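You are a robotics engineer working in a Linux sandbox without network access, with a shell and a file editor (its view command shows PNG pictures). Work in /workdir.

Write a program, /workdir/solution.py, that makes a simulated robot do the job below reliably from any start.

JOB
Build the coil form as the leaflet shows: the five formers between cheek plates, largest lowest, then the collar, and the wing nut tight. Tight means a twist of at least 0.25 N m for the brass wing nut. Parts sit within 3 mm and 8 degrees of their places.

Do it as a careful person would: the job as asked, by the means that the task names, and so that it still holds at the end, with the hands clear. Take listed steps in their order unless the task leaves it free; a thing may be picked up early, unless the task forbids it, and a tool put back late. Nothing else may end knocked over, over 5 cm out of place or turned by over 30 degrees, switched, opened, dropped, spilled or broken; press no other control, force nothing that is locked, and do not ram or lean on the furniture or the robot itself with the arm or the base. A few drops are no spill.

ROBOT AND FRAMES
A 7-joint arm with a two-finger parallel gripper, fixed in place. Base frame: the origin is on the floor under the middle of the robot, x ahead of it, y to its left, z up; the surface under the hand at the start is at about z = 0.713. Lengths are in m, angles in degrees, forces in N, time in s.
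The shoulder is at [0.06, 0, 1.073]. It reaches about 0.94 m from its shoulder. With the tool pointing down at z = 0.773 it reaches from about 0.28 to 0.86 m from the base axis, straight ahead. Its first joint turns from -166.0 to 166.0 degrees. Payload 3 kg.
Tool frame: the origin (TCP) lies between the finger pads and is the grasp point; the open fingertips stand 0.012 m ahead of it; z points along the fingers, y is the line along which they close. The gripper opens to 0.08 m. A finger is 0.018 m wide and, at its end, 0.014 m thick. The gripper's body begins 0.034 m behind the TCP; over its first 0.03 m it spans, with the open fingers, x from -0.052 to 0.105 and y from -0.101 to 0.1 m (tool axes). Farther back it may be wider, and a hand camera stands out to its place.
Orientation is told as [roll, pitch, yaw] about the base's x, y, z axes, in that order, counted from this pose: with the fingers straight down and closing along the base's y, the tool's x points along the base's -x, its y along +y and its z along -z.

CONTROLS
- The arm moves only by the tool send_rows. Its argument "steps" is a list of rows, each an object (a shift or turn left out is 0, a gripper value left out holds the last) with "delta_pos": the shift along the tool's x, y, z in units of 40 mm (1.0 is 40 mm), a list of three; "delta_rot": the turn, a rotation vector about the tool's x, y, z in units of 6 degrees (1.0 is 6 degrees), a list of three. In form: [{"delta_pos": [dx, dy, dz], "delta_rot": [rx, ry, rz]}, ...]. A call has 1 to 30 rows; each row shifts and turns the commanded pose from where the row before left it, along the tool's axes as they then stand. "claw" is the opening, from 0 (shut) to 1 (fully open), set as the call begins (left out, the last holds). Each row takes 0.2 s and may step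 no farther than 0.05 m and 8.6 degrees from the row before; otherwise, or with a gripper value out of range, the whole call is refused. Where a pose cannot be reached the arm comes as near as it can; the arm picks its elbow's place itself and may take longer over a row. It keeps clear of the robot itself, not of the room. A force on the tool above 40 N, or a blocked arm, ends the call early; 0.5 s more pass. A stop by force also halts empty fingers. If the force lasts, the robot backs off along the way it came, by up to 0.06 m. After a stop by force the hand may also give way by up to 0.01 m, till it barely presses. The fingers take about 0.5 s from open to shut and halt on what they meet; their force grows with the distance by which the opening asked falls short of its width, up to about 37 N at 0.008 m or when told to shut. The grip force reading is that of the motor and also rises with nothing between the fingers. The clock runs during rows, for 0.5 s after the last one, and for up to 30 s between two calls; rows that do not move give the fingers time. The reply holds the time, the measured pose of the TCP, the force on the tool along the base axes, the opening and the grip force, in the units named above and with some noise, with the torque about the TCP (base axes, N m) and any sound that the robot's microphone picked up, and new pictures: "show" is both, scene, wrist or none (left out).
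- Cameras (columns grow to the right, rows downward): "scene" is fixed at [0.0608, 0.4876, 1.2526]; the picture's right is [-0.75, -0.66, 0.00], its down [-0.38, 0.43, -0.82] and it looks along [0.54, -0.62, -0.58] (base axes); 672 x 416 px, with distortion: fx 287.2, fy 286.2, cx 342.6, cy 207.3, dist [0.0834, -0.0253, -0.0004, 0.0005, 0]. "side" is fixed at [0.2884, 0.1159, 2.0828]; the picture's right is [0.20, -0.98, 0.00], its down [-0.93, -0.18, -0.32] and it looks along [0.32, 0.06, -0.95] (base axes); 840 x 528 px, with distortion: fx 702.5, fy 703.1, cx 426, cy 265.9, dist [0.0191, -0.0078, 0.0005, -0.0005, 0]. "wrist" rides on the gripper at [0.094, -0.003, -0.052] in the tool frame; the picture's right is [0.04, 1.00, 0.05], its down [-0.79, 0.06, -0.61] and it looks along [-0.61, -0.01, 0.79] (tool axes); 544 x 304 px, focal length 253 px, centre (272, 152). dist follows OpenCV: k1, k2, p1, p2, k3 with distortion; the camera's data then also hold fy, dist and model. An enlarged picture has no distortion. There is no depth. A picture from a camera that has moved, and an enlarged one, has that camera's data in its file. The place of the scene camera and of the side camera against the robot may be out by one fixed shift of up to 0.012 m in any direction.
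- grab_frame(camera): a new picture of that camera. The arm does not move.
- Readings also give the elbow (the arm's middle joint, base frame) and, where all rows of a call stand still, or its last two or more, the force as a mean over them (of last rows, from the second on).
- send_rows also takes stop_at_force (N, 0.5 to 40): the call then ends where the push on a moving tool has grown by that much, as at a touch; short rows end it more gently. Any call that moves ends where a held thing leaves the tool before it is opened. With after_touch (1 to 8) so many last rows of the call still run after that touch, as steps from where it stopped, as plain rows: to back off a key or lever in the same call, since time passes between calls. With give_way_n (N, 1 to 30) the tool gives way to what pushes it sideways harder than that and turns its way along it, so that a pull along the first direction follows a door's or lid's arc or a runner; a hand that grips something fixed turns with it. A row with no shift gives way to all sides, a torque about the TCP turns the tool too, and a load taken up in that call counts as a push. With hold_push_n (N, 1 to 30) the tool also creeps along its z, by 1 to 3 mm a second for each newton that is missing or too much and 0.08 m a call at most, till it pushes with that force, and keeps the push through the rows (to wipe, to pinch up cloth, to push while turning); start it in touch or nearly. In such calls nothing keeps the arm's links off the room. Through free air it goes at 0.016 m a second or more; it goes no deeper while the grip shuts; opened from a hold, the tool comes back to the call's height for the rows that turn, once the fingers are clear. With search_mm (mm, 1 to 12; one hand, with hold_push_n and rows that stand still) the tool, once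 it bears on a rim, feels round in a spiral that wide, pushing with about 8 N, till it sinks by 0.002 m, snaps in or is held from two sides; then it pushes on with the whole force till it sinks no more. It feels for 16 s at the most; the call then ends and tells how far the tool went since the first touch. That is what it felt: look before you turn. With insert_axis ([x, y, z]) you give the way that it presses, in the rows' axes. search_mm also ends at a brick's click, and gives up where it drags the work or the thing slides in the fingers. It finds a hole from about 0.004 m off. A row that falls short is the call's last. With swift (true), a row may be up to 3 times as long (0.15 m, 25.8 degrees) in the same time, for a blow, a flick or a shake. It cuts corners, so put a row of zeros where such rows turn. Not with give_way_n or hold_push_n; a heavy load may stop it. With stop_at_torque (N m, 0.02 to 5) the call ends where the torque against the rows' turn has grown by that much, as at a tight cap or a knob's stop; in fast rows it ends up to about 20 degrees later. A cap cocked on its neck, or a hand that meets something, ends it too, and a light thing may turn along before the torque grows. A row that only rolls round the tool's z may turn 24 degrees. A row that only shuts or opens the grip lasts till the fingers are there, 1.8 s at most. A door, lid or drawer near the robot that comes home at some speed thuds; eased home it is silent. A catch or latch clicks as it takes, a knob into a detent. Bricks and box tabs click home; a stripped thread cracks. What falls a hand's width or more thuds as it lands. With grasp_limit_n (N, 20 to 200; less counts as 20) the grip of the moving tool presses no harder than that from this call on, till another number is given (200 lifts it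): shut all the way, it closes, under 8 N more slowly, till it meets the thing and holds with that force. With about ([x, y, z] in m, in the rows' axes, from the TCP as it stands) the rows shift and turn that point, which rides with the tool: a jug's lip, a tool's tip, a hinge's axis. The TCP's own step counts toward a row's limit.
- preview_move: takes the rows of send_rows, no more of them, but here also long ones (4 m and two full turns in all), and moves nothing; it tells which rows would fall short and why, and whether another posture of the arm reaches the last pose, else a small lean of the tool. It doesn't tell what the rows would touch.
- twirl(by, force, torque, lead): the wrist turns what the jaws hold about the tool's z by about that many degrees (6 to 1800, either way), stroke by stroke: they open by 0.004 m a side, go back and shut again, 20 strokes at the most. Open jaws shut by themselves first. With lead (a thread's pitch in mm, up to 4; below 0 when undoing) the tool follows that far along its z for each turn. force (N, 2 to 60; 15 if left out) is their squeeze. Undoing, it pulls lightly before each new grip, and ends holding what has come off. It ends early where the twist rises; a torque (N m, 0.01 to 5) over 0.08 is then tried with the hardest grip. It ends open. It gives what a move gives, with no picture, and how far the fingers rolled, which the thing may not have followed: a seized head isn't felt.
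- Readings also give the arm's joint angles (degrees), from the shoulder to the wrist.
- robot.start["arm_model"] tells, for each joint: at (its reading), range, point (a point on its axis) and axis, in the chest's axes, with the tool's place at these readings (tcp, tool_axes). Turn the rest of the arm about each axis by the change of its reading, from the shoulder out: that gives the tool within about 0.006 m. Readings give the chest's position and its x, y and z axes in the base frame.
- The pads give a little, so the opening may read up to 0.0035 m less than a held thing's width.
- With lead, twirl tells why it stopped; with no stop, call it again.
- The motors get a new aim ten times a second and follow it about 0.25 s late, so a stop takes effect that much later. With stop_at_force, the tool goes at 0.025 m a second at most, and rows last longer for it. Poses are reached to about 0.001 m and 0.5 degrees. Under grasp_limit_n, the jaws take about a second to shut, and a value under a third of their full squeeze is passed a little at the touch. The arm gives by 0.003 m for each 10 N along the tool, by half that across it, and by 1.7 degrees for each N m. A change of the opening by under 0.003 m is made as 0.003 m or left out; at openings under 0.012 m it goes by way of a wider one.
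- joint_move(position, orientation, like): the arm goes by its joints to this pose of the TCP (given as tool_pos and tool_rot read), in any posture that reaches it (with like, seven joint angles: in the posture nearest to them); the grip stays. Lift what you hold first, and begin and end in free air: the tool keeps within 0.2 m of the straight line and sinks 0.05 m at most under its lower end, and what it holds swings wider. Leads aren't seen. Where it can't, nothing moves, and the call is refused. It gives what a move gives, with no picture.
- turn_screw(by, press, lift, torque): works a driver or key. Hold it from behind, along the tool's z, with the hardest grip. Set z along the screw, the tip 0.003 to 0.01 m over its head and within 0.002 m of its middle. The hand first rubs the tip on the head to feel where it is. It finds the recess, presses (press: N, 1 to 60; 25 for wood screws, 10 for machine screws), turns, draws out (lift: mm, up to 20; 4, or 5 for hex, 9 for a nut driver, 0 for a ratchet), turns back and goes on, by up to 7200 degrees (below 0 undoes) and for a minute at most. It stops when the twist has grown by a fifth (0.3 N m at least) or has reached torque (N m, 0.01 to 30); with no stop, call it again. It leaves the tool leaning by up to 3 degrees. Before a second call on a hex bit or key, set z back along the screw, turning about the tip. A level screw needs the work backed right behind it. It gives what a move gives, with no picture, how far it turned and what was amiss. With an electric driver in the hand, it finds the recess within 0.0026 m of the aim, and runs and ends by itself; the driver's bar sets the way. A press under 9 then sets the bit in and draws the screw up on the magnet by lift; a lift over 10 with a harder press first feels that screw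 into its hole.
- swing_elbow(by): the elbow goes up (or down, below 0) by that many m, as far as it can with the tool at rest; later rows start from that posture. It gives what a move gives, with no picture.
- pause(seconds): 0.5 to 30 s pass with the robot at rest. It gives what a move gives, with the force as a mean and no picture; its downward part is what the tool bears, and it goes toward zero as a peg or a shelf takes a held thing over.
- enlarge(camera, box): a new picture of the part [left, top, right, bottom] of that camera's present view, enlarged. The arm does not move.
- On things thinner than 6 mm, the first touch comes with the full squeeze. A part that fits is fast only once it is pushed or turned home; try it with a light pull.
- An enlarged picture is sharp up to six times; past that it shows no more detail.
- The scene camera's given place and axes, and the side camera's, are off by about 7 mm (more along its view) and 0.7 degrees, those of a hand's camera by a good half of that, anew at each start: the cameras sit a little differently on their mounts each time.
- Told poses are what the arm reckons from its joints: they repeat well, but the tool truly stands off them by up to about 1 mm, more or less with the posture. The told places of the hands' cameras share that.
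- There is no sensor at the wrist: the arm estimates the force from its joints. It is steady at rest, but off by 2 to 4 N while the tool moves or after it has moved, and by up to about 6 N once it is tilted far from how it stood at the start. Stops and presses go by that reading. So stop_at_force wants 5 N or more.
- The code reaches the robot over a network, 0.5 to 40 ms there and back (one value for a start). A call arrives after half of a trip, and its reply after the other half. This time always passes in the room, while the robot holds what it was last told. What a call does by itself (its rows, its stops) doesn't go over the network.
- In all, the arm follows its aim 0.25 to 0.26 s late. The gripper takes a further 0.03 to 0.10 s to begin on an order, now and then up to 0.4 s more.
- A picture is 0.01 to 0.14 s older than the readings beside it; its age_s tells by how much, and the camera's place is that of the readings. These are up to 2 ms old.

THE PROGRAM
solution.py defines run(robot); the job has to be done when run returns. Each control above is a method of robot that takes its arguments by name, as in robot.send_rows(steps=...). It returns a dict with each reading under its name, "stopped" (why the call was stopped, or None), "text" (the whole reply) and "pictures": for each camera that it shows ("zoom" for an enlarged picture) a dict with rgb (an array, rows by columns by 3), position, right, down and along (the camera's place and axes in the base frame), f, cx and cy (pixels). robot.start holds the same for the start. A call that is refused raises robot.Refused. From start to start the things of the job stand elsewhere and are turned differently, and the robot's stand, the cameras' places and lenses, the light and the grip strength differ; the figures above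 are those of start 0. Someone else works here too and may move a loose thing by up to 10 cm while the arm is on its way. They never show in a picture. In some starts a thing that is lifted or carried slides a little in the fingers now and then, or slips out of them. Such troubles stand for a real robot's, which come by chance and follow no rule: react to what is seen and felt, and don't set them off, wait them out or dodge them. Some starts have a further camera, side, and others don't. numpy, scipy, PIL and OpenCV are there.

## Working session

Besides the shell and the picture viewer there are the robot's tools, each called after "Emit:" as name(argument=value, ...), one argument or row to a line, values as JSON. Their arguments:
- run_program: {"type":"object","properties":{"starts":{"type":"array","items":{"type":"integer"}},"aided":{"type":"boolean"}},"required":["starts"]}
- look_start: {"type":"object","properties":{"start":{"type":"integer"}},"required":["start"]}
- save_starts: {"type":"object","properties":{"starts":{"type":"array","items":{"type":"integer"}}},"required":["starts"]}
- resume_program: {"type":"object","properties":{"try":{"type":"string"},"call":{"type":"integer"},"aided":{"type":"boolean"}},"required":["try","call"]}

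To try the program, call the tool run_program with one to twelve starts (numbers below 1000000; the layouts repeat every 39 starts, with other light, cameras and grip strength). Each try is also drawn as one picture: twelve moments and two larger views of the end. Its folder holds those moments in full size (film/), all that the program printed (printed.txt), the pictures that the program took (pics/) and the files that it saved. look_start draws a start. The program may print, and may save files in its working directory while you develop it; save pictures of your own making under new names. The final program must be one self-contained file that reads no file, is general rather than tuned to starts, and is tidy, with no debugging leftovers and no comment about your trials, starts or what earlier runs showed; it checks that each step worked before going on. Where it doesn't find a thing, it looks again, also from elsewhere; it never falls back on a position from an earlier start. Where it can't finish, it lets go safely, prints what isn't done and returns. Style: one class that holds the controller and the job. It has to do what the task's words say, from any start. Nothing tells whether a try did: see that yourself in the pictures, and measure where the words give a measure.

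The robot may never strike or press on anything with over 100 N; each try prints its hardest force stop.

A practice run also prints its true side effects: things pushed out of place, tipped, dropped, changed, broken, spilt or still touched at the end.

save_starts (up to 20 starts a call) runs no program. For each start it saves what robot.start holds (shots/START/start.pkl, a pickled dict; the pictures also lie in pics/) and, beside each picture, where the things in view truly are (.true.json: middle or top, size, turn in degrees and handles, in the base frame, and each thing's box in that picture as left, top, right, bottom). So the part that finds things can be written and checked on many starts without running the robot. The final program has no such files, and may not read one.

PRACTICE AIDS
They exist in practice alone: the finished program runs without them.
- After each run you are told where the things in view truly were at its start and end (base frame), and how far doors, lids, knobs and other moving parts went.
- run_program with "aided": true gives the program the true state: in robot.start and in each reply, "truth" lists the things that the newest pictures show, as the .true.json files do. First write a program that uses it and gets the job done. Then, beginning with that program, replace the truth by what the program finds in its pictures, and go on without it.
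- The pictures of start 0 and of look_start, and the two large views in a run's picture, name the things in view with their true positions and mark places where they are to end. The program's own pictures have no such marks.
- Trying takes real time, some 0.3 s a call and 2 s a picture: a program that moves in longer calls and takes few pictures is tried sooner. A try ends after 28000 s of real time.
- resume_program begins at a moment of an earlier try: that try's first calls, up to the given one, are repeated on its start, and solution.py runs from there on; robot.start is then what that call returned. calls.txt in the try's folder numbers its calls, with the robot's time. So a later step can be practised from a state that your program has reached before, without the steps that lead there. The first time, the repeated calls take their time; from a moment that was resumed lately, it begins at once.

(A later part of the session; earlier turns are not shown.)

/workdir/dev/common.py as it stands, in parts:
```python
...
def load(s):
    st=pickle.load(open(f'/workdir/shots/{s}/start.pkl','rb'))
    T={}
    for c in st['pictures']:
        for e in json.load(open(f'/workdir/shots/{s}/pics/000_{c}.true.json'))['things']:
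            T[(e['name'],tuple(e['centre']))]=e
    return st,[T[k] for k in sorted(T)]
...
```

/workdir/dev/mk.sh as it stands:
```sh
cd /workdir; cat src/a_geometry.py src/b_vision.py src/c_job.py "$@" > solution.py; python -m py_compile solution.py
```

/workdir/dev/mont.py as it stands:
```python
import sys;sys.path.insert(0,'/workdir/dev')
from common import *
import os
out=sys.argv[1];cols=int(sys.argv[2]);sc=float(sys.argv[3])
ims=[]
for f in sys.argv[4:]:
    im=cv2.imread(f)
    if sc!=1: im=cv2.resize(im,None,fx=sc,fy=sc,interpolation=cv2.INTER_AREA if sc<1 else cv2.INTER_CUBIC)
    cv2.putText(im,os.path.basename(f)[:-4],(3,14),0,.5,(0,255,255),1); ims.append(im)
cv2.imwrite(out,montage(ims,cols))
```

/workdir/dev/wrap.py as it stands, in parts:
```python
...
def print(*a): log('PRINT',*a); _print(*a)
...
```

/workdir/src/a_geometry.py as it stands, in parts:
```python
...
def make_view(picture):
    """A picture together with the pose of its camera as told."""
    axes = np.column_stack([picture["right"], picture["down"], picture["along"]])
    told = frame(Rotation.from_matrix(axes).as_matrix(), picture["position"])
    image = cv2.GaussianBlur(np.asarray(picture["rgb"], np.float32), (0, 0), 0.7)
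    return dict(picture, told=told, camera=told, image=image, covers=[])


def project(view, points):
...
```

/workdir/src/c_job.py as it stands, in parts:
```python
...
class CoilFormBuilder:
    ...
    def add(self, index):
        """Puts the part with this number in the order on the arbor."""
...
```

Emit:
save_starts(
  starts=[2160,2161,2162,2163,2164,2165,2166,2167,2168,2169,2170,2171,2172,2173,2174,2175,2176,2177,2178,2179],
)

```text
shots/2160: start.pkl, pics/000_scene.true.json, pics/000_wrist.true.json, pics/000_side.true.json
shots/2161: start.pkl, pics/000_scene.true.json, pics/000_wrist.true.json, pics/000_side.true.json
shots/2162: start.pkl, pics/000_scene.true.json, pics/000_wrist.true.json, pics/000_side.true.json
shots/2163: start.pkl, pics/000_scene.true.json, pics/000_wrist.true.json, pics/000_side.true.json
shots/2164: start.pkl, pics/000_scene.true.json, pics/000_wrist.true.json, pics/000_side.true.json
shots/2165: start.pkl, pics/000_scene.true.json, pics/000_wrist.true.json, pics/000_side.true.json
shots/2166: start.pkl, pics/000_scene.true.json, pics/000_wrist.true.json, pics/000_side.true.json
shots/2167: start.pkl, pics/000_scene.true.json, pics/000_wrist.true.json, pics/000_side.true.json
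shots/2168: start.pkl, pics/000_scene.true.json, pics/000_wrist.true.json, pics/000_side.true.json
shots/2169: start.pkl, pics/000_scene.true.json, pics/000_wrist.true.json, pics/000_side.true.json
shots/2170: start.pkl, pics/000_scene.true.json, pics/000_wrist.true.json, pics/000_side.true.json
shots/2171: start.pkl, pics/000_scene.true.json, pics/000_wrist.true.json, pics/000_side.true.json
shots/2172: start.pkl, pics/000_scene.true.json, pics/000_wrist.true.json, pics/000_side.true.json
shots/2173: start.pkl, pics/000_scene.true.json, pics/000_wrist.true.json, pics/000_side.true.json
shots/2174: start.pkl, pics/000_scene.true.json, pics/000_wrist.true.json, pics/000_side.true.json
shots/2175: start.pkl, pics/000_scene.true.json, pics/000_wrist.true.json, pics/000_side.true.json
shots/2176: start.pkl, pics/000_scene.true.json, pics/000_wrist.true.json, pics/000_side.true.json
shots/2177: start.pkl, pics/000_scene.true.json, pics/000_wrist.true.json, pics/000_side.true.json
shots/2178: start.pkl, pics/000_scene.true.json, pics/000_wrist.true.json, pics/000_side.true.json
shots/2179: start.pkl, pics/000_scene.true.json, pics/000_wrist.true.json, pics/000_side.true.json
```

Emit:
save_starts(
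  starts=[2180,2181,2182,2183,2184,2185,2186,2187,2188,2189,2190,2191,2192,2193,2194,2195,2196,2197,2198,2199],
)

```text
shots/2180: start.pkl, pics/000_scene.true.json, pics/000_wrist.true.json, pics/000_side.true.json
shots/2181: start.pkl, pics/000_scene.true.json, pics/000_wrist.true.json, pics/000_side.true.json
shots/2182: start.pkl, pics/000_scene.true.json, pics/000_wrist.true.json, pics/000_side.true.json
shots/2183: start.pkl, pics/000_scene.true.json, pics/000_wrist.true.json, pics/000_side.true.json
shots/2184: start.pkl, pics/000_scene.true.json, pics/000_wrist.true.json, pics/000_side.true.json
shots/2185: start.pkl, pics/000_scene.true.json, pics/000_wrist.true.json, pics/000_side.true.json
shots/2186: start.pkl, pics/000_scene.true.json, pics/000_wrist.true.json, pics/000_side.true.json
shots/2187: start.pkl, pics/000_scene.true.json, pics/000_wrist.true.json, pics/000_side.true.json
shots/2188: start.pkl, pics/000_scene.true.json, pics/000_wrist.true.json, pics/000_side.true.json
shots/2189: start.pkl, pics/000_scene.true.json, pics/000_wrist.true.json, pics/000_side.true.json
shots/2190: start.pkl, pics/000_scene.true.json, pics/000_wrist.true.json, pics/000_side.true.json
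shots/2191: start.pkl, pics/000_scene.true.json, pics/000_wrist.true.json, pics/000_side.true.json
shots/2192: start.pkl, pics/000_scene.true.json, pics/000_wrist.true.json, pics/000_side.true.json
shots/2193: start.pkl, pics/000_scene.true.json, pics/000_wrist.true.json, pics/000_side.true.json
shots/2194: start.pkl, pics/000_scene.true.json, pics/000_wrist.true.json, pics/000_side.true.json
shots/2195: start.pkl, pics/000_scene.true.json, pics/000_wrist.true.json, pics/000_side.true.json
shots/2196: start.pkl, pics/000_scene.true.json, pics/000_wrist.true.json, pics/000_side.true.json
shots/2197: start.pkl, pics/000_scene.true.json, pics/000_wrist.true.json, pics/000_side.true.json
shots/2198: start.pkl, pics/000_scene.true.json, pics/000_wrist.true.json, pics/000_side.true.json
shots/2199: start.pkl, pics/000_scene.true.json, pics/000_wrist.true.json, pics/000_side.true.json
```

```bash
cd /workdir && cat > dev/tails.py <<'E'
exec(open('/workdir/dev/h.py').read())
R={}
for n in range(2000,2200):
    d='/workdir/shots/%d/'%n; s=pickle.load(open(d+'start.pkl','rb')); v=make_view(s['pictures']['wrist'])
    th={}
    for c in('scene','side','wrist'):
        for t in json.load(open(d+'pics/000_%s.true.json'%c))['things']: th[(t['name'],tuple(t['centre']))]=t
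    th=list(th.values()); arb=[t for t in th if 'arbor' in t['name']][0]
    px=project(v,np.array(s['tool_pos'])); im=v['rgb'].astype(np.float32); g=im.mean(2)
    hp=g-cv2.GaussianBlur(g,(0,0),1.2)
    sh=np.add(s['chest position'],s['arm_model']['point'][1])
    parts=[t for t in th if any(k in t['name'] for k in('plate','former','collar','nut')) and t is not arb]
    gr=np.hypot(*np.gradient(g)); gr2=np.hypot(*np.gradient(cv2.GaussianBlur(g,(0,0),1.5)))
    m=np.log(im.reshape(-1,3).mean(0))
    R[n]=dict(row=px[1],col=px[0],f=v['f'],roll=np.degrees(np.arctan2(v['told'][0,0],-v['told'][1,0])),bright=g.mean(),clip=(im.max(2)>=253).mean()*100,noise=np.median(abs(hp)),sharp=np.percentile(gr,99.5)/np.percentile(gr2,99.5),
      rb=m[0]-m[2],gm=m[1]-(m[0]+m[2])/2,scale=max(arb['size'][:2])/.15,reach=np.hypot(*(np.array(arb['centre'][:2])-sh[:2])),far=max(np.hypot(*(np.array(t['centre'][:2])-sh[:2])) for t in parts),near=min(np.hypot(*(np.array(t['centre'][:2])-sh[:2])) for t in parts),bench=arb['foot_top_z'][0]-sh[2],n=len(th),tilts=sum(t['tilt']>10 for t in parts))
for k in('bright','rb','gm','scale','reach'):
    for n in R: R[n]['d'+k]=R[n][k]-np.median([R[m][k] for m in R if m%39==n%39])
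for k in R[2000]:
    o=sorted(R,key=lambda n:R[n][k]); f=lambda ns:' '.join('%d(%d):%.3g'%(n,n%39,R[n][k]) for n in ns)
    print('%-7s'%k,f(o[:3]),'| %.3g |'%R[o[100]][k],f(o[-4:]))
pickle.dump(R,open('/tmp/tails.pkl','wb'))
E
python dev/tails.py
```

```text
row     2129(23):237 2159(14):239 2122(16):241 | 272 | 2141(35):313 2130(24):314 2001(12):316 2007(18):317
col     2178(33):232 2169(24):239 2051(23):240 | 273 | 2028(0):303 2003(14):304 2077(10):304 2018(29):309
f       2046(18):207 2132(26):207 2167(22):207 | 231 | 2088(21):260 2107(1):260 2189(5):261 2162(17):261
roll    2050(22):-180 2106(0):-180 2001(12):-180 | 175 | 2125(19):180 2114(8):180 2103(36):180 2187(3):180
bright  2153(8):59.7 2049(21):68 2176(31):69.9 | 88.4 | 2054(26):114 2076(9):115 2026(37):115 2015(26):121
clip    2004(15):0 2007(18):0 2010(21):0 | 0.0828 | 2165(20):6.15 2020(31):6.43 2104(37):6.52 2168(23):7.22
noise   2175(30):0.764 2025(36):0.78 2064(36):0.817 | 1.33 | 2072(5):2.05 2075(8):2.1 2027(38):2.12 2070(3):2.2
sharp   2009(20):1.42 2025(36):1.53 2160(15):1.55 | 2.12 | 2027(38):2.95 2079(12):2.99 2001(12):3.01 2000(11):3.07
rb      2038(10):-0.17 2122(16):-0.0577 2191(7):-0.0324 | 0.178 | 2057(29):0.404 2027(38):0.407 2025(36):0.461 2190(6):0.512
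gm      2009(20):-0.0729 2136(30):-0.0691 2007(18):-0.0685 | 0.00939 | 2047(19):0.0858 2115(9):0.0923 2171(26):0.0929 2043(15):0.0943
scale   2009(20):0.927 2020(31):0.927 2026(37):0.927 | 0.993 | 2078(11):1.08 2117(11):1.08 2156(11):1.08 2195(11):1.08
reach   2030(2):0.461 2069(2):0.461 2108(2):0.461 | 0.632 | 2090(23):0.746 2051(23):0.746 2129(23):0.746 2168(23):0.746
far     2070(3):0.656 2109(3):0.656 2187(3):0.656 | 0.813 | 2053(25):0.865 2131(25):0.865 2014(25):0.865 2170(25):0.865
near    2093(26):0.33 2171(26):0.33 2132(26):0.33 | 0.505 | 2079(12):0.618 2196(12):0.618 2040(12):0.618 2157(12):0.618
bench   2032(4):-0.372 2071(4):-0.372 2021(32):-0.372 | -0.363 | 2191(7):-0.353 2152(7):-0.353 2035(7):-0.353 2074(7):-0.353
n       2000(11):14 2001(12):14 2002(13):14 | 15 | 2164(19):16 2173(28):16 2187(3):16 2191(7):16
tilts   2000(11):0 2003(14):0 2005(16):0 | 0 | 2193(9):1 2196(12):1 2197(13):1 2199(15):1
dbright 2153(8):-33.9 2176(31):-27 2098(31):-26.3 | 0 | 2076(9):20.7 2058(30):22 2158(13):22 2163(18):23.4
drb     2038(10):-0.324 2122(16):-0.287 2167(22):-0.243 | 0 | 2025(36):0.213 2187(3):0.234 2057(29):0.269 2190(6):0.324
dgm     2045(17):-0.0876 2037(9):-0.0865 2190(6):-0.0847 | 0 | 2171(26):0.0778 2040(12):0.078 2001(12):0.0782 2163(18):0.0951
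dscale  2000(11):0 2001(12):0 2002(13):0 | 0 | 2196(12):0 2197(13):0 2198(14):0 2199(15):0
dreach  2010(21):-0.00107 2011(22):-0.000899 2022(33):-0.000815 | 0 | 2055(27):0.000359 2017(28):0.000525 2056(28):0.000525 2186(2):0.000683
```

```bash
cd /workdir && sh dev/mk.sh dev/wrap.py && wc -l solution.py && cat dev/sum.sh dev/l.sh
```

```text
1635 solution.py
# short summary of the logs of a run
for d in /workdir/runs/$1*; do echo "== $(basename $d)"; grep -h "PRINT\|END\|^[A-Za-z.]*Error\|^[A-Za-z.]*Refused" $d/log.txt | cut -c1-${2:-150}; grep -h " twist " $d/log.txt | awk '{printf "%s ",$4}'; echo " wound $(grep -c WOUND $d/log.txt)"; done
# l.sh run_start from to [width]
awk -v a=$2 -v b=$3 '$1>=a && $1<=b' /workdir/runs/$1/log.txt | sed "s/stopped in row/STOP/; s/the force on the tool changed by.*//; s/call send_rows//; s/'stop_at_force'/saf/; s/'//g; s/  */ /g; s/ hsv.*//" | grep -v "genexpr\|TRUTH" | cut -c1-${4:-200}
```

Emit:
run_program(
  starts=[23489,70222,2007,2001,2153,2015,2168,2070,2009,2038,2190,2163],
  aided=true,
)

```text
start 23489: the program ran to its end; ended at 1038 s after 712 calls; force stops 0; side effects: none; picture: runs/070_start23489/film.png
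truly, at the start (base frame, m): former arbor middle [0.498, 0.455, 0.793], turned 62.0 degrees; brown cheek plate middle [0.193, 0.631, 0.733], turned 156.0 degrees; red coil former middle [0.636, 0.273, 0.729], turned 126.0 degrees; brown cheek plate middle [0.268, 0.589, 0.733], turned -29.0 degrees; yellow coil former middle [0.769, 0.318, 0.729], turned -88.0 degrees; brown cheek plate middle [0.34, 0.548, 0.733], turned 155.0 degrees; green coil former middle [0.63, 0.377, 0.729], turned 97.0 degrees; brown cheek plate middle [0.261, 0.74, 0.733], turned 161.0 degrees; blue coil former middle [0.682, 0.201, 0.729], turned 40.0 degrees; brown cheek plate middle [0.332, 0.7, 0.733], turned 161.0 degrees; white coil former middle [0.574, 0.291, 0.729], turned 142.0 degrees; brown cheek plate middle [0.401, 0.661, 0.733], turned 164.0 degrees; clamp collar middle [0.564, 0.203, 0.727], turned 2.0 degrees; brass wing nut middle [0.631, 0.189, 0.733], turned -71.0 degrees; former board middle [0.659, 0.279, 0.717], turned -37.0 degrees
truly, at the end (base frame, m): former arbor middle [0.498, 0.455, 0.793], turned 62.0 degrees; brown cheek plate middle [0.497, 0.456, 0.748], turned 61.0 degrees; red coil former middle [0.498, 0.455, 0.758], turned 60.0 degrees; brown cheek plate middle [0.498, 0.455, 0.788], turned -118.0 degrees; yellow coil former middle [0.498, 0.455, 0.778], turned 61.0 degrees; brown cheek plate middle [0.498, 0.455, 0.768], turned 61.0 degrees; green coil former middle [0.498, 0.455, 0.799], turned 62.0 degrees; brown cheek plate middle [0.498, 0.455, 0.809], turned -118.0 degrees; blue coil former middle [0.498, 0.455, 0.819], turned 61.0 degrees; brown cheek plate middle [0.498, 0.455, 0.849], turned -120.0 degrees; white coil former middle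 [0.498, 0.455, 0.839], turned 61.0 degrees; brown cheek plate middle [0.498, 0.455, 0.829], turned -119.0 degrees; clamp collar middle [0.498, 0.455, 0.858], turned 93.0 degrees; brass wing nut middle [0.498, 0.455, 0.876], turned -138.0 degrees; former board middle [0.659, 0.279, 0.717], turned -37.0 degrees; coil form leaflet middle [0.781, 0.629, 0.844], turned -51.0 degrees
Trying again: the wing nut is not seen in the fingers.
Trying again: the wing nut is not seen in the fingers.
Trying again: the wing nut is not seen in the fingers.
The coil form is built and the wing nut is tight.

start 70222: the program ran to its end; ended at 971 s after 669 calls; force stops 0; side effects: none; picture: runs/070_start70222/film.png
truly, at the start (base frame, m): former arbor middle [0.36, 0.513, 0.781], turned 78.0 degrees; brown cheek plate middle [0.017, 0.759, 0.725], turned 80.0 degrees; red coil former middle [0.648, 0.394, 0.72], turned -63.0 degrees; brown cheek plate middle [0.06, 0.677, 0.725], turned -74.0 degrees; yellow coil former middle [0.539, 0.381, 0.72], turned -62.0 degrees; brown cheek plate middle [0.091, 0.596, 0.725], turned -54.0 degrees; green coil former middle [0.525, 0.481, 0.72], turned 1.0 degrees; brown cheek plate middle [0.155, 0.826, 0.725], turned 107.0 degrees; blue coil former middle [0.564, 0.282, 0.72], turned 71.0 degrees; brown cheek plate middle [0.192, 0.733, 0.725], turned 117.0 degrees; white coil former middle [0.485, 0.406, 0.72], turned -58.0 degrees; brown cheek plate middle [0.22, 0.656, 0.725], turned -65.0 degrees; clamp collar middle [0.421, 0.33, 0.719], turned 148.0 degrees; brass wing nut middle [0.523, 0.248, 0.724], turned 96.0 degrees; cheek board middle [0.123, 0.709, 0.713], turned -66.0 degrees; former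 board middle [0.55, 0.363, 0.709], turned -41.0 degrees
truly, at the end (base frame, m): former arbor middle [0.36, 0.513, 0.781], turned 78.0 degrees; brown cheek plate middle [0.36, 0.512, 0.757], turned 79.0 degrees; red coil former middle [0.36, 0.512, 0.747], turned 78.0 degrees; brown cheek plate middle [0.36, 0.512, 0.738], turned 78.0 degrees; yellow coil former middle [0.36, 0.513, 0.767], turned -102.0 degrees; brown cheek plate middle [0.36, 0.512, 0.777], turned -102.0 degrees; green coil former middle [0.36, 0.512, 0.786], turned 77.0 degrees; brown cheek plate middle [0.36, 0.513, 0.835], turned -104.0 degrees; blue coil former middle [0.36, 0.513, 0.806], turned 76.0 degrees; brown cheek plate middle [0.36, 0.513, 0.816], turned -103.0 degrees; white coil former middle [0.36, 0.512, 0.825], turned -103.0 degrees; brown cheek plate middle [0.36, 0.513, 0.796], turned 77.0 degrees; clamp collar middle [0.36, 0.513, 0.843], turned 164.0 degrees; brass wing nut middle [0.36, 0.513, 0.86], turned -129.0 degrees; former board middle [0.55, 0.363, 0.709], turned -41.0 degrees; coil form leaflet middle [0.599, 0.711, 0.828], turned -44.0 degrees
The coil form is built and the wing nut is tight.

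start 2007: the program ran to its end; ended at 958 s after 688 calls; force stops 0; side effects: none; picture: runs/070_start2007/film.png
truly, at the start (base frame, m): former arbor middle [0.627, 0.019, 0.777], turned -79.0 degrees; brown cheek plate middle [0.451, 0.408, 0.725], turned -78.0 degrees; red coil former middle [0.733, -0.24, 0.72], turned -62.0 degrees; brown cheek plate middle [0.452, 0.329, 0.725], turned 93.0 degrees; yellow coil former middle [0.618, -0.204, 0.72], turned 105.0 degrees; brown cheek plate middle [0.447, 0.242, 0.725], turned -80.0 degrees; green coil former middle [0.705, -0.146, 0.72], turned 91.0 degrees; brown cheek plate middle [0.576, 0.409, 0.725], turned -78.0 degrees; blue coil former middle [0.588, -0.277, 0.72], turned 10.0 degrees; brown cheek plate middle [0.582, 0.325, 0.725], turned 90.0 degrees; white coil former middle [0.584, -0.103, 0.72], turned 90.0 degrees; brown cheek plate middle [0.578, 0.246, 0.725], turned -82.0 degrees; clamp collar middle [0.5, -0.159, 0.719], turned -80.0 degrees; brass wing nut middle [0.511, -0.218, 0.724], turned -129.0 degrees; former board middle [0.63, -0.2, 0.709], turned -87.0 degrees
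truly, at the end (base frame, m): former arbor middle [0.627, 0.019, 0.777], turned -79.0 degrees; brown cheek plate middle [0.627, 0.019, 0.736], turned -79.0 degrees; red coil former middle [0.627, 0.019, 0.745], turned 101.0 degrees; brown cheek plate middle [0.627, 0.019, 0.773], turned 101.0 degrees; yellow coil former middle [0.627, 0.019, 0.764], turned 101.0 degrees; brown cheek plate middle [0.627, 0.019, 0.791], turned -79.0 degrees; green coil former middle [0.627, 0.019, 0.782], turned 101.0 degrees; brown cheek plate middle [0.627, 0.019, 0.754], turned -79.0 degrees; blue coil former middle [0.628, 0.019, 0.801], turned 101.0 degrees; brown cheek plate middle [0.627, 0.019, 0.828], turned 101.0 degrees; white coil former middle [0.627, 0.019, 0.819], turned 100.0 degrees; brown cheek plate middle [0.627, 0.019, 0.81], turned -79.0 degrees; clamp collar middle [0.627, 0.02, 0.836], turned -40.0 degrees; brass wing nut middle [0.627, 0.019, 0.852], turned 13.0 degrees; coil form leaflet middle [0.912, 0.028, 0.828], turned -84.0 degrees; former board middle [0.63, -0.2, 0.709], turned -87.0 degrees
Trying again: the wing nut is not seen in the fingers.
Trying again: the wing nut is not seen in the fingers.
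Trying again: the wing nut is not seen in the fingers.
The coil form is built and the wing nut is tight.

start 2001: the program ran to its end; ended at 1004 s after 668 calls; force stops 2, the hardest at 40 N; side effects: none; picture: runs/070_start2001/film.png
truly, at the start (base frame, m): former arbor middle [0.552, 0.551, 0.788], turned -147.0 degrees; brown cheek plate middle [0.172, 0.678, 0.738], turned 138.0 degrees; red coil former middle [0.786, 0.39, 0.733], turned -178.0 degrees; brown cheek plate middle [0.252, 0.629, 0.738], turned 149.0 degrees; yellow coil former middle [0.652, 0.354, 0.733], turned 77.0 degrees; brown cheek plate middle [0.336, 0.581, 0.738], turned 149.0 degrees; green coil former middle [0.682, 0.479, 0.733], turned -17.0 degrees; brown cheek plate middle [0.238, 0.785, 0.738], turned -45.0 degrees; blue coil former middle [0.692, 0.296, 0.733], turned 115.0 degrees; brown cheek plate middle [0.323, 0.736, 0.738], turned 161.0 degrees; white coil former middle [0.617, 0.407, 0.733], turned 130.0 degrees; brown cheek plate middle [0.404, 0.689, 0.738], turned -44.0 degrees; clamp collar middle [0.55, 0.376, 0.732], turned -144.0 degrees; brass wing nut middle [0.631, 0.273, 0.735], turned -151.0 degrees
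truly, at the end (base frame, m): former arbor middle [0.552, 0.551, 0.788], turned -147.0 degrees; brown cheek plate middle [0.552, 0.551, 0.802], turned -147.0 degrees; red coil former middle [0.552, 0.551, 0.757], turned -147.0 degrees; brown cheek plate middle [0.552, 0.551, 0.748], turned 33.0 degrees; yellow coil former middle [0.552, 0.551, 0.775], turned -149.0 degrees; brown cheek plate middle [0.552, 0.551, 0.784], turned -147.0 degrees; green coil former middle [0.552, 0.551, 0.793], turned 34.0 degrees; brown cheek plate middle [0.552, 0.551, 0.766], turned 34.0 degrees; blue coil former middle [0.552, 0.551, 0.811], turned -147.0 degrees; brown cheek plate middle [0.552, 0.551, 0.82], turned 33.0 degrees; white coil former middle [0.552, 0.551, 0.829], turned 33.0 degrees; brown cheek plate middle [0.552, 0.551, 0.838], turned -149.0 degrees; clamp collar middle [0.552, 0.551, 0.846], turned -22.0 degrees; brass wing nut middle [0.552, 0.551, 0.861], turned 147.0 degrees; former board middle [0.683, 0.381, 0.722], turned -56.0 degrees; coil form leaflet middle [0.748, 0.753, 0.843], turned -41.0 degrees
Trying again: the wing nut did not come up freely.
The coil form is built and the wing nut is tight.

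start 2153: the program ran to its end; ended at 950 s after 695 calls; force stops 0; side effects: none; picture: runs/070_start2153/film.png
truly, at the start (base frame, m): former arbor middle [0.652, 0.041, 0.784], turned 56.0 degrees; brown cheek plate middle [0.534, 0.388, 0.731], turned -95.0 degrees; red coil former middle [0.756, -0.268, 0.725], turned -104.0 degrees; brown cheek plate middle [0.536, 0.298, 0.731], turned 100.0 degrees; yellow coil former middle [0.609, -0.246, 0.725], turned 123.0 degrees; brown cheek plate middle [0.537, 0.21, 0.731], turned 93.0 degrees; green coil former middle [0.681, -0.116, 0.725], turned -169.0 degrees; brown cheek plate middle [0.658, 0.398, 0.731], turned -87.0 degrees; blue coil former middle [0.65, -0.311, 0.725], turned -99.0 degrees; brown cheek plate middle [0.667, 0.306, 0.731], turned 95.0 degrees; white coil former middle [0.561, -0.181, 0.725], turned 125.0 degrees; brown cheek plate middle [0.669, 0.214, 0.731], turned 91.0 degrees; clamp collar middle [0.52, -0.253, 0.723], turned 107.0 degrees; brass wing nut middle [0.559, -0.291, 0.729], turned 113.0 degrees; former board middle [0.643, -0.232, 0.713], turned -64.0 degrees
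truly, at the end (base frame, m): former arbor middle [0.652, 0.041, 0.784], turned 56.0 degrees; brown cheek plate middle [0.653, 0.041, 0.742], turned -125.0 degrees; red coil former middle [0.652, 0.04, 0.751], turned 55.0 degrees; brown cheek plate middle [0.652, 0.04, 0.78], turned 55.0 degrees; yellow coil former middle [0.652, 0.04, 0.77], turned -125.0 degrees; brown cheek plate middle [0.652, 0.04, 0.761], turned 55.0 degrees; green coil former middle [0.652, 0.04, 0.79], turned -125.0 degrees; brown cheek plate middle [0.652, 0.041, 0.799], turned 55.0 degrees; blue coil former middle [0.652, 0.04, 0.809], turned -124.0 degrees; brown cheek plate middle [0.652, 0.041, 0.818], turned 55.0 degrees; white coil former middle [0.653, 0.041, 0.828], turned 55.0 degrees; brown cheek plate middle [0.652, 0.041, 0.837], turned 54.0 degrees; clamp collar middle [0.653, 0.04, 0.846], turned -168.0 degrees; brass wing nut middle [0.652, 0.041, 0.862], turned 27.0 degrees; cheek board middle [0.6, 0.303, 0.718], turned -88.0 degrees; former board middle [0.643, -0.232, 0.713], turned -64.0 degrees
Trying again: the blue former is not where it was.
The coil form is built and the wing nut is tight.

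start 2015: the program ran to its end; ended at 982 s after 665 calls; force stops 0; side effects: none; picture: runs/070_start2015/film.png
truly, at the start (base frame, m): former arbor middle [0.488, 0.456, 0.784], turned 28.0 degrees; brown cheek plate middle [0.098, 0.328, 0.725], turned -13.0 degrees; red coil former middle [0.709, 0.339, 0.722], turned 11.0 degrees; brown cheek plate middle [0.184, 0.326, 0.725], turned 10.0 degrees; yellow coil former middle [0.792, 0.444, 0.722], turned 29.0 degrees; brown cheek plate middle [0.264, 0.326, 0.725], turned 177.0 degrees; green coil former middle [0.666, 0.47, 0.722], turned -164.0 degrees; brown cheek plate middle [0.101, 0.47, 0.725], turned 175.0 degrees; blue coil former middle [0.778, 0.283, 0.722], turned 176.0 degrees; brown cheek plate middle [0.192, 0.463, 0.725], turned 165.0 degrees; white coil former middle [0.638, 0.354, 0.722], turned 128.0 degrees; brown cheek plate middle [0.271, 0.456, 0.725], turned -19.0 degrees; clamp collar middle [0.655, 0.256, 0.721], turned 68.0 degrees; brass wing nut middle [0.717, 0.239, 0.726], turned 98.0 degrees; cheek board middle [0.185, 0.395, 0.714], turned -3.0 degrees
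truly, at the end (base frame, m): former arbor middle [0.488, 0.456, 0.784], turned 28.0 degrees; brown cheek plate middle [0.488, 0.456, 0.82], turned 26.0 degrees; red coil former middle [0.488, 0.457, 0.75], turned -153.0 degrees; brown cheek plate middle [0.488, 0.457, 0.84], turned 25.0 degrees; yellow coil former middle [0.488, 0.457, 0.77], turned -153.0 degrees; brown cheek plate middle [0.488, 0.456, 0.76], turned -153.0 degrees; green coil former middle [0.488, 0.456, 0.79], turned 27.0 degrees; brown cheek plate middle [0.488, 0.456, 0.74], turned -153.0 degrees; blue coil former middle [0.488, 0.456, 0.81], turned 27.0 degrees; brown cheek plate middle [0.488, 0.457, 0.8], turned -153.0 degrees; white coil former middle [0.488, 0.456, 0.83], turned -154.0 degrees; brown cheek plate middle [0.489, 0.456, 0.78], turned 27.0 degrees; clamp collar middle [0.488, 0.457, 0.848], turned 153.0 degrees; brass wing nut middle [0.488, 0.456, 0.866], turned -90.0 degrees; cheek board middle [0.185, 0.395, 0.714], turned -3.0 degrees; coil form leaflet middle [0.581, 0.718, 0.832], turned -8.0 degrees
Trying again: the blue former slipped.
The coil form is built and the wing nut is tight.

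start 2168: the program ran to its end; ended at 958 s after 636 calls; force stops 0; side effects: none; picture: runs/070_start2168/film.png
truly, at the start (base frame, m): former arbor middle [0.533, 0.577, 0.777], turned -118.0 degrees; brown cheek plate middle [0.205, 0.723, 0.722], turned 135.0 degrees; red coil former middle [0.763, 0.353, 0.718], turned 112.0 degrees; brown cheek plate middle [0.254, 0.655, 0.722], turned -49.0 degrees; yellow coil former middle [0.653, 0.355, 0.718], turned -148.0 degrees; brown cheek plate middle [0.312, 0.589, 0.722], turned 98.0 degrees; green coil former middle [0.691, 0.455, 0.718], turned 128.0 degrees; brown cheek plate middle [0.318, 0.808, 0.722], turned 121.0 degrees; blue coil former middle [0.685, 0.273, 0.718], turned 149.0 degrees; brown cheek plate middle [0.374, 0.744, 0.722], turned -47.0 degrees; white coil former middle [0.575, 0.391, 0.718], turned -34.0 degrees; brown cheek plate middle [0.422, 0.683, 0.722], turned 125.0 degrees; clamp collar middle [0.525, 0.317, 0.717], turned -115.0 degrees; brass wing nut middle [0.609, 0.243, 0.722], turned 161.0 degrees; former board middle [0.662, 0.349, 0.706], turned -53.0 degrees
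truly, at the end (base frame, m): former arbor middle [0.533, 0.577, 0.777], turned -118.0 degrees; brown cheek plate middle [0.533, 0.577, 0.772], turned -118.0 degrees; red coil former middle [0.533, 0.577, 0.744], turned 62.0 degrees; brown cheek plate middle [0.533, 0.577, 0.753], turned 63.0 degrees; yellow coil former middle [0.534, 0.577, 0.763], turned 62.0 degrees; brown cheek plate middle [0.533, 0.577, 0.734], turned -117.0 degrees; green coil former middle [0.533, 0.577, 0.782], turned -120.0 degrees; brown cheek plate middle [0.533, 0.577, 0.829], turned 61.0 degrees; blue coil former middle [0.533, 0.577, 0.801], turned 62.0 degrees; brown cheek plate middle [0.533, 0.577, 0.791], turned 62.0 degrees; white coil former middle [0.533, 0.577, 0.82], turned -118.0 degrees; brown cheek plate middle [0.533, 0.577, 0.81], turned 62.0 degrees; clamp collar middle [0.533, 0.577, 0.837], turned 5.0 degrees; brass wing nut middle [0.533, 0.577, 0.854], turned -154.0 degrees; cheek board middle [0.314, 0.694, 0.711], turned -51.0 degrees; former board middle [0.662, 0.349, 0.706], turned -53.0 degrees
The coil form is built and the wing nut is tight.

start 2070: the program ran to its end; ended at 952 s after 647 calls; force stops 0; side effects: none; picture: runs/070_start2070/film.png
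truly, at the start (base frame, m): former arbor middle [0.564, 0.074, 0.788], turned 22.0 degrees; brown cheek plate middle [0.444, 0.389, 0.738], turned -98.0 degrees; red coil former middle [0.534, -0.211, 0.733], turned 103.0 degrees; brown cheek plate middle [0.442, 0.306, 0.738], turned -73.0 degrees; yellow coil former middle [0.639, -0.257, 0.733], turned 136.0 degrees; brown cheek plate middle [0.454, 0.214, 0.738], turned 102.0 degrees; green coil former middle [0.596, -0.082, 0.733], turned 101.0 degrees; brown cheek plate middle [0.582, 0.397, 0.738], turned 87.0 degrees; blue coil former middle [0.532, -0.273, 0.733], turned 81.0 degrees; brown cheek plate middle [0.587, 0.318, 0.738], turned 98.0 degrees; white coil former middle [0.489, -0.133, 0.733], turned -4.0 degrees; brown cheek plate middle [0.587, 0.228, 0.738], turned 87.0 degrees; clamp collar middle [0.411, -0.159, 0.732], turned -107.0 degrees; brass wing nut middle [0.432, -0.24, 0.737], turned -32.0 degrees; former board middle [0.544, -0.192, 0.722], turned -78.0 degrees
truly, at the end (base frame, m): former arbor middle [0.564, 0.074, 0.788], turned 22.0 degrees; brown cheek plate middle [0.564, 0.074, 0.766], turned 22.0 degrees; red coil former middle [0.564, 0.074, 0.757], turned 22.0 degrees; brown cheek plate middle [0.564, 0.074, 0.783], turned -159.0 degrees; yellow coil former middle [0.564, 0.074, 0.775], turned -158.0 degrees; brown cheek plate middle [0.564, 0.074, 0.748], turned 22.0 degrees; green coil former middle [0.564, 0.074, 0.792], turned 22.0 degrees; brown cheek plate middle [0.564, 0.074, 0.801], turned -159.0 degrees; blue coil former middle [0.564, 0.074, 0.81], turned 22.0 degrees; brown cheek plate middle [0.564, 0.074, 0.819], turned 22.0 degrees; white coil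 former middle [0.564, 0.074, 0.828], turned 22.0 degrees; brown cheek plate middle [0.564, 0.074, 0.837], turned 22.0 degrees; clamp collar middle [0.564, 0.074, 0.844], turned 4.0 degrees; brass wing nut middle [0.564, 0.074, 0.86], turned -1.0 degrees; cheek board middle [0.517, 0.31, 0.726], turned -87.0 degrees; former board middle [0.544, -0.192, 0.722], turned -78.0 degrees
Trying again: the green former is not where it was.
The coil form is built and the wing nut is tight.

start 2009: the program ran to its end; ended at 962 s after 661 calls; force stops 0; side effects: none; picture: runs/070_start2009/film.png
truly, at the start (base frame, m): former arbor middle [0.344, 0.478, 0.787], turned 107.0 degrees; brown cheek plate middle [-0.024, 0.712, 0.737], turned -19.0 degrees; red coil former middle [0.653, 0.363, 0.733], turned 10.0 degrees; brown cheek plate middle [0.04, 0.652, 0.737], turned 142.0 degrees; yellow coil former middle [0.535, 0.352, 0.733], turned -80.0 degrees; brown cheek plate middle [0.103, 0.592, 0.737], turned -78.0 degrees; green coil former middle [0.594, 0.48, 0.733], turned 138.0 degrees; brown cheek plate middle [0.073, 0.818, 0.737], turned 156.0 degrees; blue coil former middle [0.556, 0.291, 0.733], turned -158.0 degrees; brown cheek plate middle [0.14, 0.751, 0.737], turned -69.0 degrees; white coil former middle [0.495, 0.416, 0.733], turned -150.0 degrees; brown cheek plate middle [0.203, 0.686, 0.737], turned 144.0 degrees; clamp collar middle [0.425, 0.334, 0.732], turned 55.0 degrees; brass wing nut middle [0.479, 0.264, 0.737], turned -90.0 degrees; former board middle [0.551, 0.372, 0.722], turned -56.0 degrees
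truly, at the end (base frame, m): former arbor middle [0.344, 0.479, 0.787], turned 107.0 degrees; brown cheek plate middle [0.344, 0.479, 0.817], turned 107.0 degrees; red coil former middle [0.344, 0.479, 0.756], turned 108.0 degrees; brown cheek plate middle [0.344, 0.479, 0.765], turned 108.0 degrees; yellow coil former middle [0.344, 0.479, 0.774], turned 107.0 degrees; brown cheek plate middle [0.344, 0.478, 0.748], turned -73.0 degrees; green coil former middle [0.344, 0.479, 0.791], turned -73.0 degrees; brown cheek plate middle [0.344, 0.479, 0.8], turned -73.0 degrees; blue coil former middle [0.344, 0.479, 0.809], turned -73.0 degrees; brown cheek plate middle [0.344, 0.479, 0.783], turned 107.0 degrees; white coil former middle [0.344, 0.479, 0.826], turned -74.0 degrees; brown cheek plate middle [0.344, 0.479, 0.835], turned -73.0 degrees; clamp collar middle [0.344, 0.479, 0.842], turned 132.0 degrees; brass wing nut middle [0.344, 0.479, 0.858], turned -112.0 degrees; former board middle [0.551, 0.372, 0.722], turned -56.0 degrees; coil form leaflet middle [0.603, 0.732, 0.85], turned -45.0 degrees
The coil form is built and the wing nut is tight.

start 2038: the program ran to its end; ended at 944 s after 635 calls; force stops 0; side effects: none; picture: runs/070_start2038/film.png
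truly, at the start (base frame, m): former arbor middle [0.396, 0.553, 0.793], turned -125.0 degrees; brown cheek plate middle [0.105, 0.743, 0.737], turned -41.0 degrees; red coil former middle [0.546, 0.35, 0.732], turned -45.0 degrees; brown cheek plate middle [0.162, 0.682, 0.737], turned -34.0 degrees; yellow coil former middle [0.641, 0.351, 0.732], turned -8.0 degrees; brown cheek plate middle [0.215, 0.611, 0.737], turned -34.0 degrees; green coil former middle [0.566, 0.437, 0.732], turned -65.0 degrees; brown cheek plate middle [0.2, 0.84, 0.737], turned 130.0 degrees; blue coil former middle [0.568, 0.265, 0.732], turned 152.0 degrees; brown cheek plate middle [0.262, 0.77, 0.737], turned -59.0 degrees; white coil former middle [0.473, 0.375, 0.732], turned -19.0 degrees; brown cheek plate middle [0.326, 0.711, 0.737], turned 132.0 degrees; clamp collar middle [0.409, 0.332, 0.73], turned 144.0 degrees; brass wing nut middle [0.492, 0.267, 0.736], turned -65.0 degrees; former board middle [0.553, 0.349, 0.72], turned -58.0 degrees
truly, at the end (base frame, m): former arbor middle [0.396, 0.553, 0.793], turned -125.0 degrees; brown cheek plate middle [0.396, 0.553, 0.789], turned -125.0 degrees; red coil former middle [0.396, 0.553, 0.759], turned 54.0 degrees; brown cheek plate middle [0.396, 0.552, 0.808], turned 54.0 degrees; yellow coil former middle [0.396, 0.553, 0.779], turned -126.0 degrees; brown cheek plate middle [0.396, 0.553, 0.749], turned 54.0 degrees; green coil former middle [0.395, 0.553, 0.798], turned 54.0 degrees; brown cheek plate middle [0.396, 0.553, 0.848], turned 52.0 degrees; blue coil former middle [0.396, 0.553, 0.818], turned -126.0 degrees; brown cheek plate middle [0.396, 0.553, 0.769], turned -126.0 degrees; white coil former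 middle [0.396, 0.553, 0.838], turned 53.0 degrees; brown cheek plate middle [0.396, 0.553, 0.828], turned -127.0 degrees; clamp collar middle [0.396, 0.553, 0.856], turned -166.0 degrees; brass wing nut middle [0.396, 0.553, 0.873], turned 127.0 degrees; cheek board middle [0.212, 0.725, 0.725], turned -48.0 degrees; former board middle [0.553, 0.349, 0.72], turned -58.0 degrees
Trying again: the collar is not where it was.
The coil form is built and the wing nut is tight.

start 2190: the simulator could not run this start; take another

start 2163: the program ran to its end; ended at 936 s after 640 calls; force stops 0; side effects: none; picture: runs/070_start2163/film.png
truly, at the start (base frame, m): former arbor middle [0.627, 0.019, 0.777], turned -79.0 degrees; brown cheek plate middle [0.451, 0.408, 0.725], turned -79.0 degrees; red coil former middle [0.733, -0.24, 0.72], turned -62.0 degrees; brown cheek plate middle [0.452, 0.329, 0.725], turned 93.0 degrees; yellow coil former middle [0.618, -0.205, 0.72], turned 104.0 degrees; brown cheek plate middle [0.447, 0.242, 0.725], turned -80.0 degrees; green coil former middle [0.705, -0.147, 0.72], turned 91.0 degrees; brown cheek plate middle [0.576, 0.409, 0.725], turned -78.0 degrees; blue coil former middle [0.588, -0.277, 0.72], turned 10.0 degrees; brown cheek plate middle [0.583, 0.325, 0.725], turned 90.0 degrees; white coil former middle [0.584, -0.103, 0.72], turned 90.0 degrees; brown cheek plate middle [0.578, 0.246, 0.725], turned -82.0 degrees; clamp collar middle [0.5, -0.159, 0.719], turned -80.0 degrees; brass wing nut middle [0.51, -0.218, 0.724], turned -129.0 degrees; cheek board middle [0.515, 0.329, 0.713], turned -89.0 degrees
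truly, at the end (base frame, m): former arbor middle [0.627, 0.019, 0.777], turned -79.0 degrees; brown cheek plate middle [0.627, 0.019, 0.736], turned -79.0 degrees; red coil former middle [0.627, 0.018, 0.745], turned 101.0 degrees; brown cheek plate middle [0.627, 0.018, 0.773], turned 101.0 degrees; yellow coil former middle [0.627, 0.018, 0.764], turned 101.0 degrees; brown cheek plate middle [0.627, 0.018, 0.791], turned -79.0 degrees; green coil former middle [0.627, 0.019, 0.782], turned 101.0 degrees; brown cheek plate middle [0.627, 0.019, 0.754], turned -79.0 degrees; blue coil former middle [0.627, 0.019, 0.801], turned 100.0 degrees; brown cheek plate middle [0.627, 0.019, 0.828], turned 100.0 degrees; white coil former middle [0.627, 0.019, 0.819], turned 100.0 degrees; brown cheek plate middle [0.627, 0.018, 0.81], turned -80.0 degrees; clamp collar middle [0.627, 0.018, 0.836], turned -41.0 degrees; brass wing nut middle [0.627, 0.019, 0.852], turned 6.0 degrees; coil form leaflet middle [0.912, 0.027, 0.828], turned -84.0 degrees; former board middle [0.63, -0.2, 0.709], turned -87.0 degrees
Trying again: the yellow former is not where it was.
Trying again: the wing nut is not where it was.
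The coil form is built and the wing nut is tight.
```

```bash
cd /workdir && ls -d runs/070*; ls runs/070_start2190 2>/dev/null; tail -5 runs/070_start2190/log.txt 2>/dev/null; sh dev/sum.sh 070 120 2>&1 | grep -v "PRINT The coil"; grep -n "ADD 12" runs/070_start2001/log.txt
```

```text
runs/070_start2001
runs/070_start2007
runs/070_start2009
runs/070_start2015
runs/070_start2038
runs/070_start2070
runs/070_start2153
runs/070_start2163
runs/070_start2168
runs/070_start2190
runs/070_start23489
runs/070_start70222
log.txt
ov
pics
printed.txt
solution.py
38 84 PRINT Trying again: the arbor was not found.
39 84   TRUTH [('former', 439, 434, 787, 163.0, 0), ('brown', 136, 628, 739, 152.0, 0), ('red', 606, 193, 733, 90.0, 0), ('brown', 216, 603, 739, -33.0, 0), ('yellow', 728, 286, 733, -38.0, 0), ('brown', 301, 572, 739, 153.0, 0), ('green', 589, 366, 733, 75.0, 0), ('brown', 178, 766, 739, 126.0, 0), ('blue', 688, 170, 733, 44.0, 0), ('brown', 264, 732, 739, 170.0, 0), ('white', 513, 223, 733, 90.0, 0), ('brown', 348, 707, 739, 10.0, 0), ('clamp', 495, 157, 732, -130.0, 0), ('brass', 586, 107, 737, -58.0, 0)]
== 070_start2001
476 653 PRINT Trying again: the wing nut did not come up freely.
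668 1004 END 13 real 1047 cpu 69
0.10 -0.10 -0.03 0.00 0.08 -0.10 0.04 -0.12 0.03 0.52  wound 0
== 070_start2007
520 670 PRINT Trying again: the wing nut is not seen in the fingers.
533 677 PRINT Trying again: the wing nut is not seen in the fingers.
546 685 PRINT Trying again: the wing nut is not seen in the fingers.
688 958 END 13 real 1034 cpu 80
0.02 -0.01 -0.08 0.26 0.00 0.08 -0.01 -0.01 0.45  wound 0
== 070_start2009
661 962 END 13 real 1012 cpu 60
-0.05 -0.11 0.06 0.03 -0.03 0.17 -0.03 0.02 0.04 -0.06 0.52  wound 0
== 070_start2015
356 483 PRINT Trying again: the blue former slipped.
665 982 END 13 real 969 cpu 56
0.02 0.02 -0.02 0.17 -0.01 0.03 0.01 0.13 -0.02 0.05 0.54  wound 0
== 070_start2038
452 612 PRINT Trying again: the collar is not where it was.
635 944 END 13 real 948 cpu 51
-0.04 0.00 -0.12 -0.01 0.19 -0.02 -0.03 -0.02 0.02 0.06 0.43 0.67  wound 0
== 070_start2070
265 329 PRINT Trying again: the green former is not where it was.
647 952 END 13 real 1120 cpu 53
0.02 -0.03 -0.04 0.04 -0.10 0.02 0.02 0.00 -0.01 0.05 -0.03 0.66  wound 0
== 070_start2153
369 456 PRINT Trying again: the blue former is not where it was.
695 950 END 13 real 1058 cpu 116
0.06 -0.05 0.04 0.07 0.10 -0.04 0.06 0.00 -0.06 0.60  wound 5
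== 070_start2163
192 221 PRINT Trying again: the yellow former is not where it was.
510 680 PRINT Trying again: the wing nut is not where it was.
640 936 END 13 real 975 cpu 71
0.06 0.05 -0.01 0.05 -0.06 0.06 0.08 0.50  wound 0
== 070_start2168
636 958 END 13 real 1010 cpu 60
0.04 -0.01 0.09 -0.05 -0.11 0.03 0.02 0.04 0.02 0.00 0.00 0.75  wound 0
== 070_start2190
38 84 PRINT Trying again: the arbor was not found.
 wound 0
== 070_start23489
510 702 PRINT Trying again: the wing nut is not seen in the fingers.
524 710 PRINT Trying again: the wing nut is not seen in the fingers.
538 719 PRINT Trying again: the wing nut is not seen in the fingers.
712 1038 END 13 real 1002 cpu 63
0.02 0.04 0.06 0.04 0.00 -0.01 0.02 0.03 0.03 0.08 0.43 0.59  wound 0
== 070_start70222
669 971 END 13 real 1043 cpu 86
0.03 0.01 -0.12 0.04 -0.02 -0.16 0.08 -0.01 -0.01 -0.15 0.66  wound 0
221:462 628 ADD 12 wing nut real 524 cpu 43
235:479 656 ADD 12 wing nut real 542 cpu 45
```

```bash
cd /workdir && a=$(grep "ADD 12" runs/070_start2001/log.txt | head -1 | cut -d' ' -f1); sh dev/l.sh 070_start2001 $a $((a+75)) 260
```

```text
462 628 fit 97 accept collar 0.96 d [-0.1 -0.3 -0. ] [-0. 0. 1.7] share 1.00
462 628 ADD 12 wing nut real 524 cpu 43
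464 632 survey [637.7 264.2] missing {}
465 632 fit 98 confirm wing 0.82 d [-0.3 -0.1 0. ] [ 0. -0. 0.6] share 0.98
467 634 fit 99 confirm wing 0.77 d [0.6 0.3 0. ] [ 0. -0. -0.3] share 1.00
467 634 grasp wing nut [638.1 264.4 734.1] y-60.8 t90.0 tool [ 1.4 5.6 13.9] y76.0 t102.0 open 13.0 fall 0 [563.7 22.4 32.3 107. ]
470 645 {saf: 12} [631.7 276.2 784.8] F [-0.6, -2.8, -0.7] Tz 0.22 w 0.0556 q7 87.6 
471 645 fit 100 confirm wing 0.78 d [-0.3 0. 0.9] [ 0. -0. -1.] share 1.00
472 648 {saf: 12} [630.8 276.6 758.6] F [-0.3, -2.3, -0.6] Tz 0.11 w 0.0556 q7 87.7 
474 651 {saf: 7.0} [630.7 277. 740.3] F [-0.9, -1.5, -1.7] Tz 0.14 w 0.0556 q7 87.7 
475 652 {claw: 0.0} [630.7 277. 740.3] F [-1.0, -1.6, 0.5] Tz 0.08 w 0.0414 q7 87.7 
476 653 {saf: 12} [630.6 277. 740.3] F [-1.4, -1.7, -3.1] Tz 0.07 w 0.0414 q7 87.7 STOP 1: the force on the tool passed its limit at 40 N (the readings are from after the stop); the commanded pose is now the measured one
476 653 PRINT Trying again: the wing nut did not come up freely.
478 653 {claw: 0.0} [630.9 277.1 741.2] F [-1.9, -1.5, -1.0] Tz 0.19 w 0.0414 q7 87.6 STOP 1: the force on the tool passed its limit at 40 N (the readings are from after the stop); the commanded pose is now the measured one
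479 656 ADD 12 wing nut real 542 cpu 45
482 664 {saf: 10} [631.3 277.3 760.7] F [-1.7, -3.3, -0.7] Tz 0.21 w 0.0414 q7 95.3 
483 667 {saf: 6} [631.7 277.8 740.2] F [-0.9, -1.2, 0.0] Tz 0.15 w 0.0414 q7 95.5 
496 675 nutc 8 8.3s [[636.4 264.1 734.2] y120.9 t90.0, [637. 265. 729.3] y144.9 t86.4, [636.7 264.8 731. ] y146.8 t83.8, [620.4 251.7 723.8] y67.4 t90.0]
497 675 fit 101 sift wing 0.87 d [-0.1 -0.4 -0. ] [-0. -0. -1.2] share 0.98
497 675 survey [637.8 264.4] missing {}
499 685 survey [636.3 263.7] missing {}
500 685 fit 102 confirm wing 0.87 d [-0.5 -0.3 -0. ] [-0. -0. -1.] share 0.98
502 686 fit 103 confirm wing 0.84 d [ 0.5 0.3 -0. ] [-0. -0. 1.2] share 1.00
502 686 grasp wing nut [636.2 263.7 734.2] y119.9 t90.0 tool [-1.4 5.5 13.9] y104.0 t102.0 open 13.0 fall 0 [561.5 23.1 31.9 107. ]
504 696 {saf: 12} [629.8 275.8 785.1] F [-0.7, -2.4, -0.9] Tz 0.12 w 0.055 q7 95.5 
505 696 fit 104 confirm wing 0.79 d [0.2 0.2 0.9] [-1.9 4.7 0.5] share 1.00
506 699 {saf: 12} [630.2 275.8 758.3] F [-0.3, -1.1, 0.1] Tz 0.19 w 0.055 q7 95.7 
508 702 {saf: 7.0} [630.7 276. 740.4] F [0.5, -1.9, -1.1] Tz 0.11 w 0.055 q7 95.9 
509 704 {claw: 0.0} [630.3 275.9 740.3] F [-1.1, -1.4, -2.2] Tz 0.07 w 0.0416 q7 95.9 
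510 706 {saf: 12} [630.1 276. 765.3] F [-0.6, -2.5, -1.2] Tz 0.0 w 0.0416 q7 95.6 
513 722 {saf: 10} [682.8 387.9 765.2] F [-2.0, -1.8, 0.6] Tz 0.4 w 0.0416 q7 -57.9 
514 724 {saf: 6} [683.2 388. 744.5] F [-3.2, -3.3, 2.2] Tz 0.58 w 0.0416 q7 -57.0 
527 733 nutc 8 9.0s [[677.7 389.8 725.5] y48.5 t0.0, [676.4 387.9 746.8] y-133.0 t180.0, [545.1 389.4 734.2] y-101.5 t90.0, [583. 409.3 734.2] y153.7 t90.0]
528 733 fit 105 sift wing 0.80 d [ 0.3 -0.4 0. ] [ 0. 0. -0.2] share 1.00
528 733 survey [679.9 388.3] missing {}
530 744 survey [678.1 389.4] missing {}
531 744 fit 106 confirm wing 0.81 d [-0.1 -0.1 0. ] [ 0. -0. -0.2] share 1.00
533 746 fit 107 confirm wing 0.80 d [0.3 0.1 0. ] [0. 0. 0.1] share 1.00
533 746 grasp wing nut [678.3 389.4 725.5] y48.2 t0.0 tool [ 0. 0. 14.5] y-0.0 t180.0 open 12.0 fall 0 [654.8 1.1 44.6 -15. ]
535 754 {saf: 12} [678.4 389.7 786.2] F [0.9, -3.8, -2.2] Tz 0.15 w 0.0296 q7 -10.9 
536 754 fit 108 confirm wing 0.81 d [ 0.2 0.3 -0. ] [ 0. 0. -0.5] share 1.00
537 756 {saf: 12} [678.1 389.8 758.9] F [-1.0, -1.5, -1.1] Tz 0.11 w 0.0296 q7 -10.8 
```

```bash
cd /workdir && cat runs/070_start2190/log.txt | cut -c1-150 | head -30; ls runs/070_start2190/pics/*.png | wc -l; ls -la --time-style=full-iso runs/070_start2190/pics/*.png | sed -n '1p;$p'; ls runs/070_start2190/pics/*.png | head -8; f=$(ls runs/070_start2190/pics/*wrist.png | sed -n 2p); python dev/mont.py /tmp/m1.png 3 1.0 $f shots/2025/pics/000_wrist.png shots/2057/pics/000_wrist.png runs/070_start2038/pics/002_wrist.png runs/070_start2009/pics/002_wrist.png runs/070_start2163/pics/002_wrist.png
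```

```text
38 84 PRINT Trying again: the arbor was not found.
39 84   TRUTH [('former', 439, 434, 787, 163.0, 0), ('brown', 136, 628, 739, 152.0, 0), ('red', 606, 193, 733, 90.0, 0), ('brown', 216, 603, 739, -33.
25
-rw-r--r-- 1 agent agent 468890 1970-01-01 00:00:00.000000000 +0000 runs/070_start2190/pics/000_scene.png
-rw-r--r-- 1 agent agent 213599 1970-01-01 00:00:00.000000000 +0000 runs/070_start2190/pics/073_wrist.png
runs/070_start2190/pics/000_scene.png
runs/070_start2190/pics/000_side.png
runs/070_start2190/pics/000_wrist.png
runs/070_start2190/pics/002_wrist.png
runs/070_start2190/pics/005_wrist.png
runs/070_start2190/pics/007_wrist.png
runs/070_start2190/pics/011_wrist.png
runs/070_start2190/pics/016_wrist.png
```

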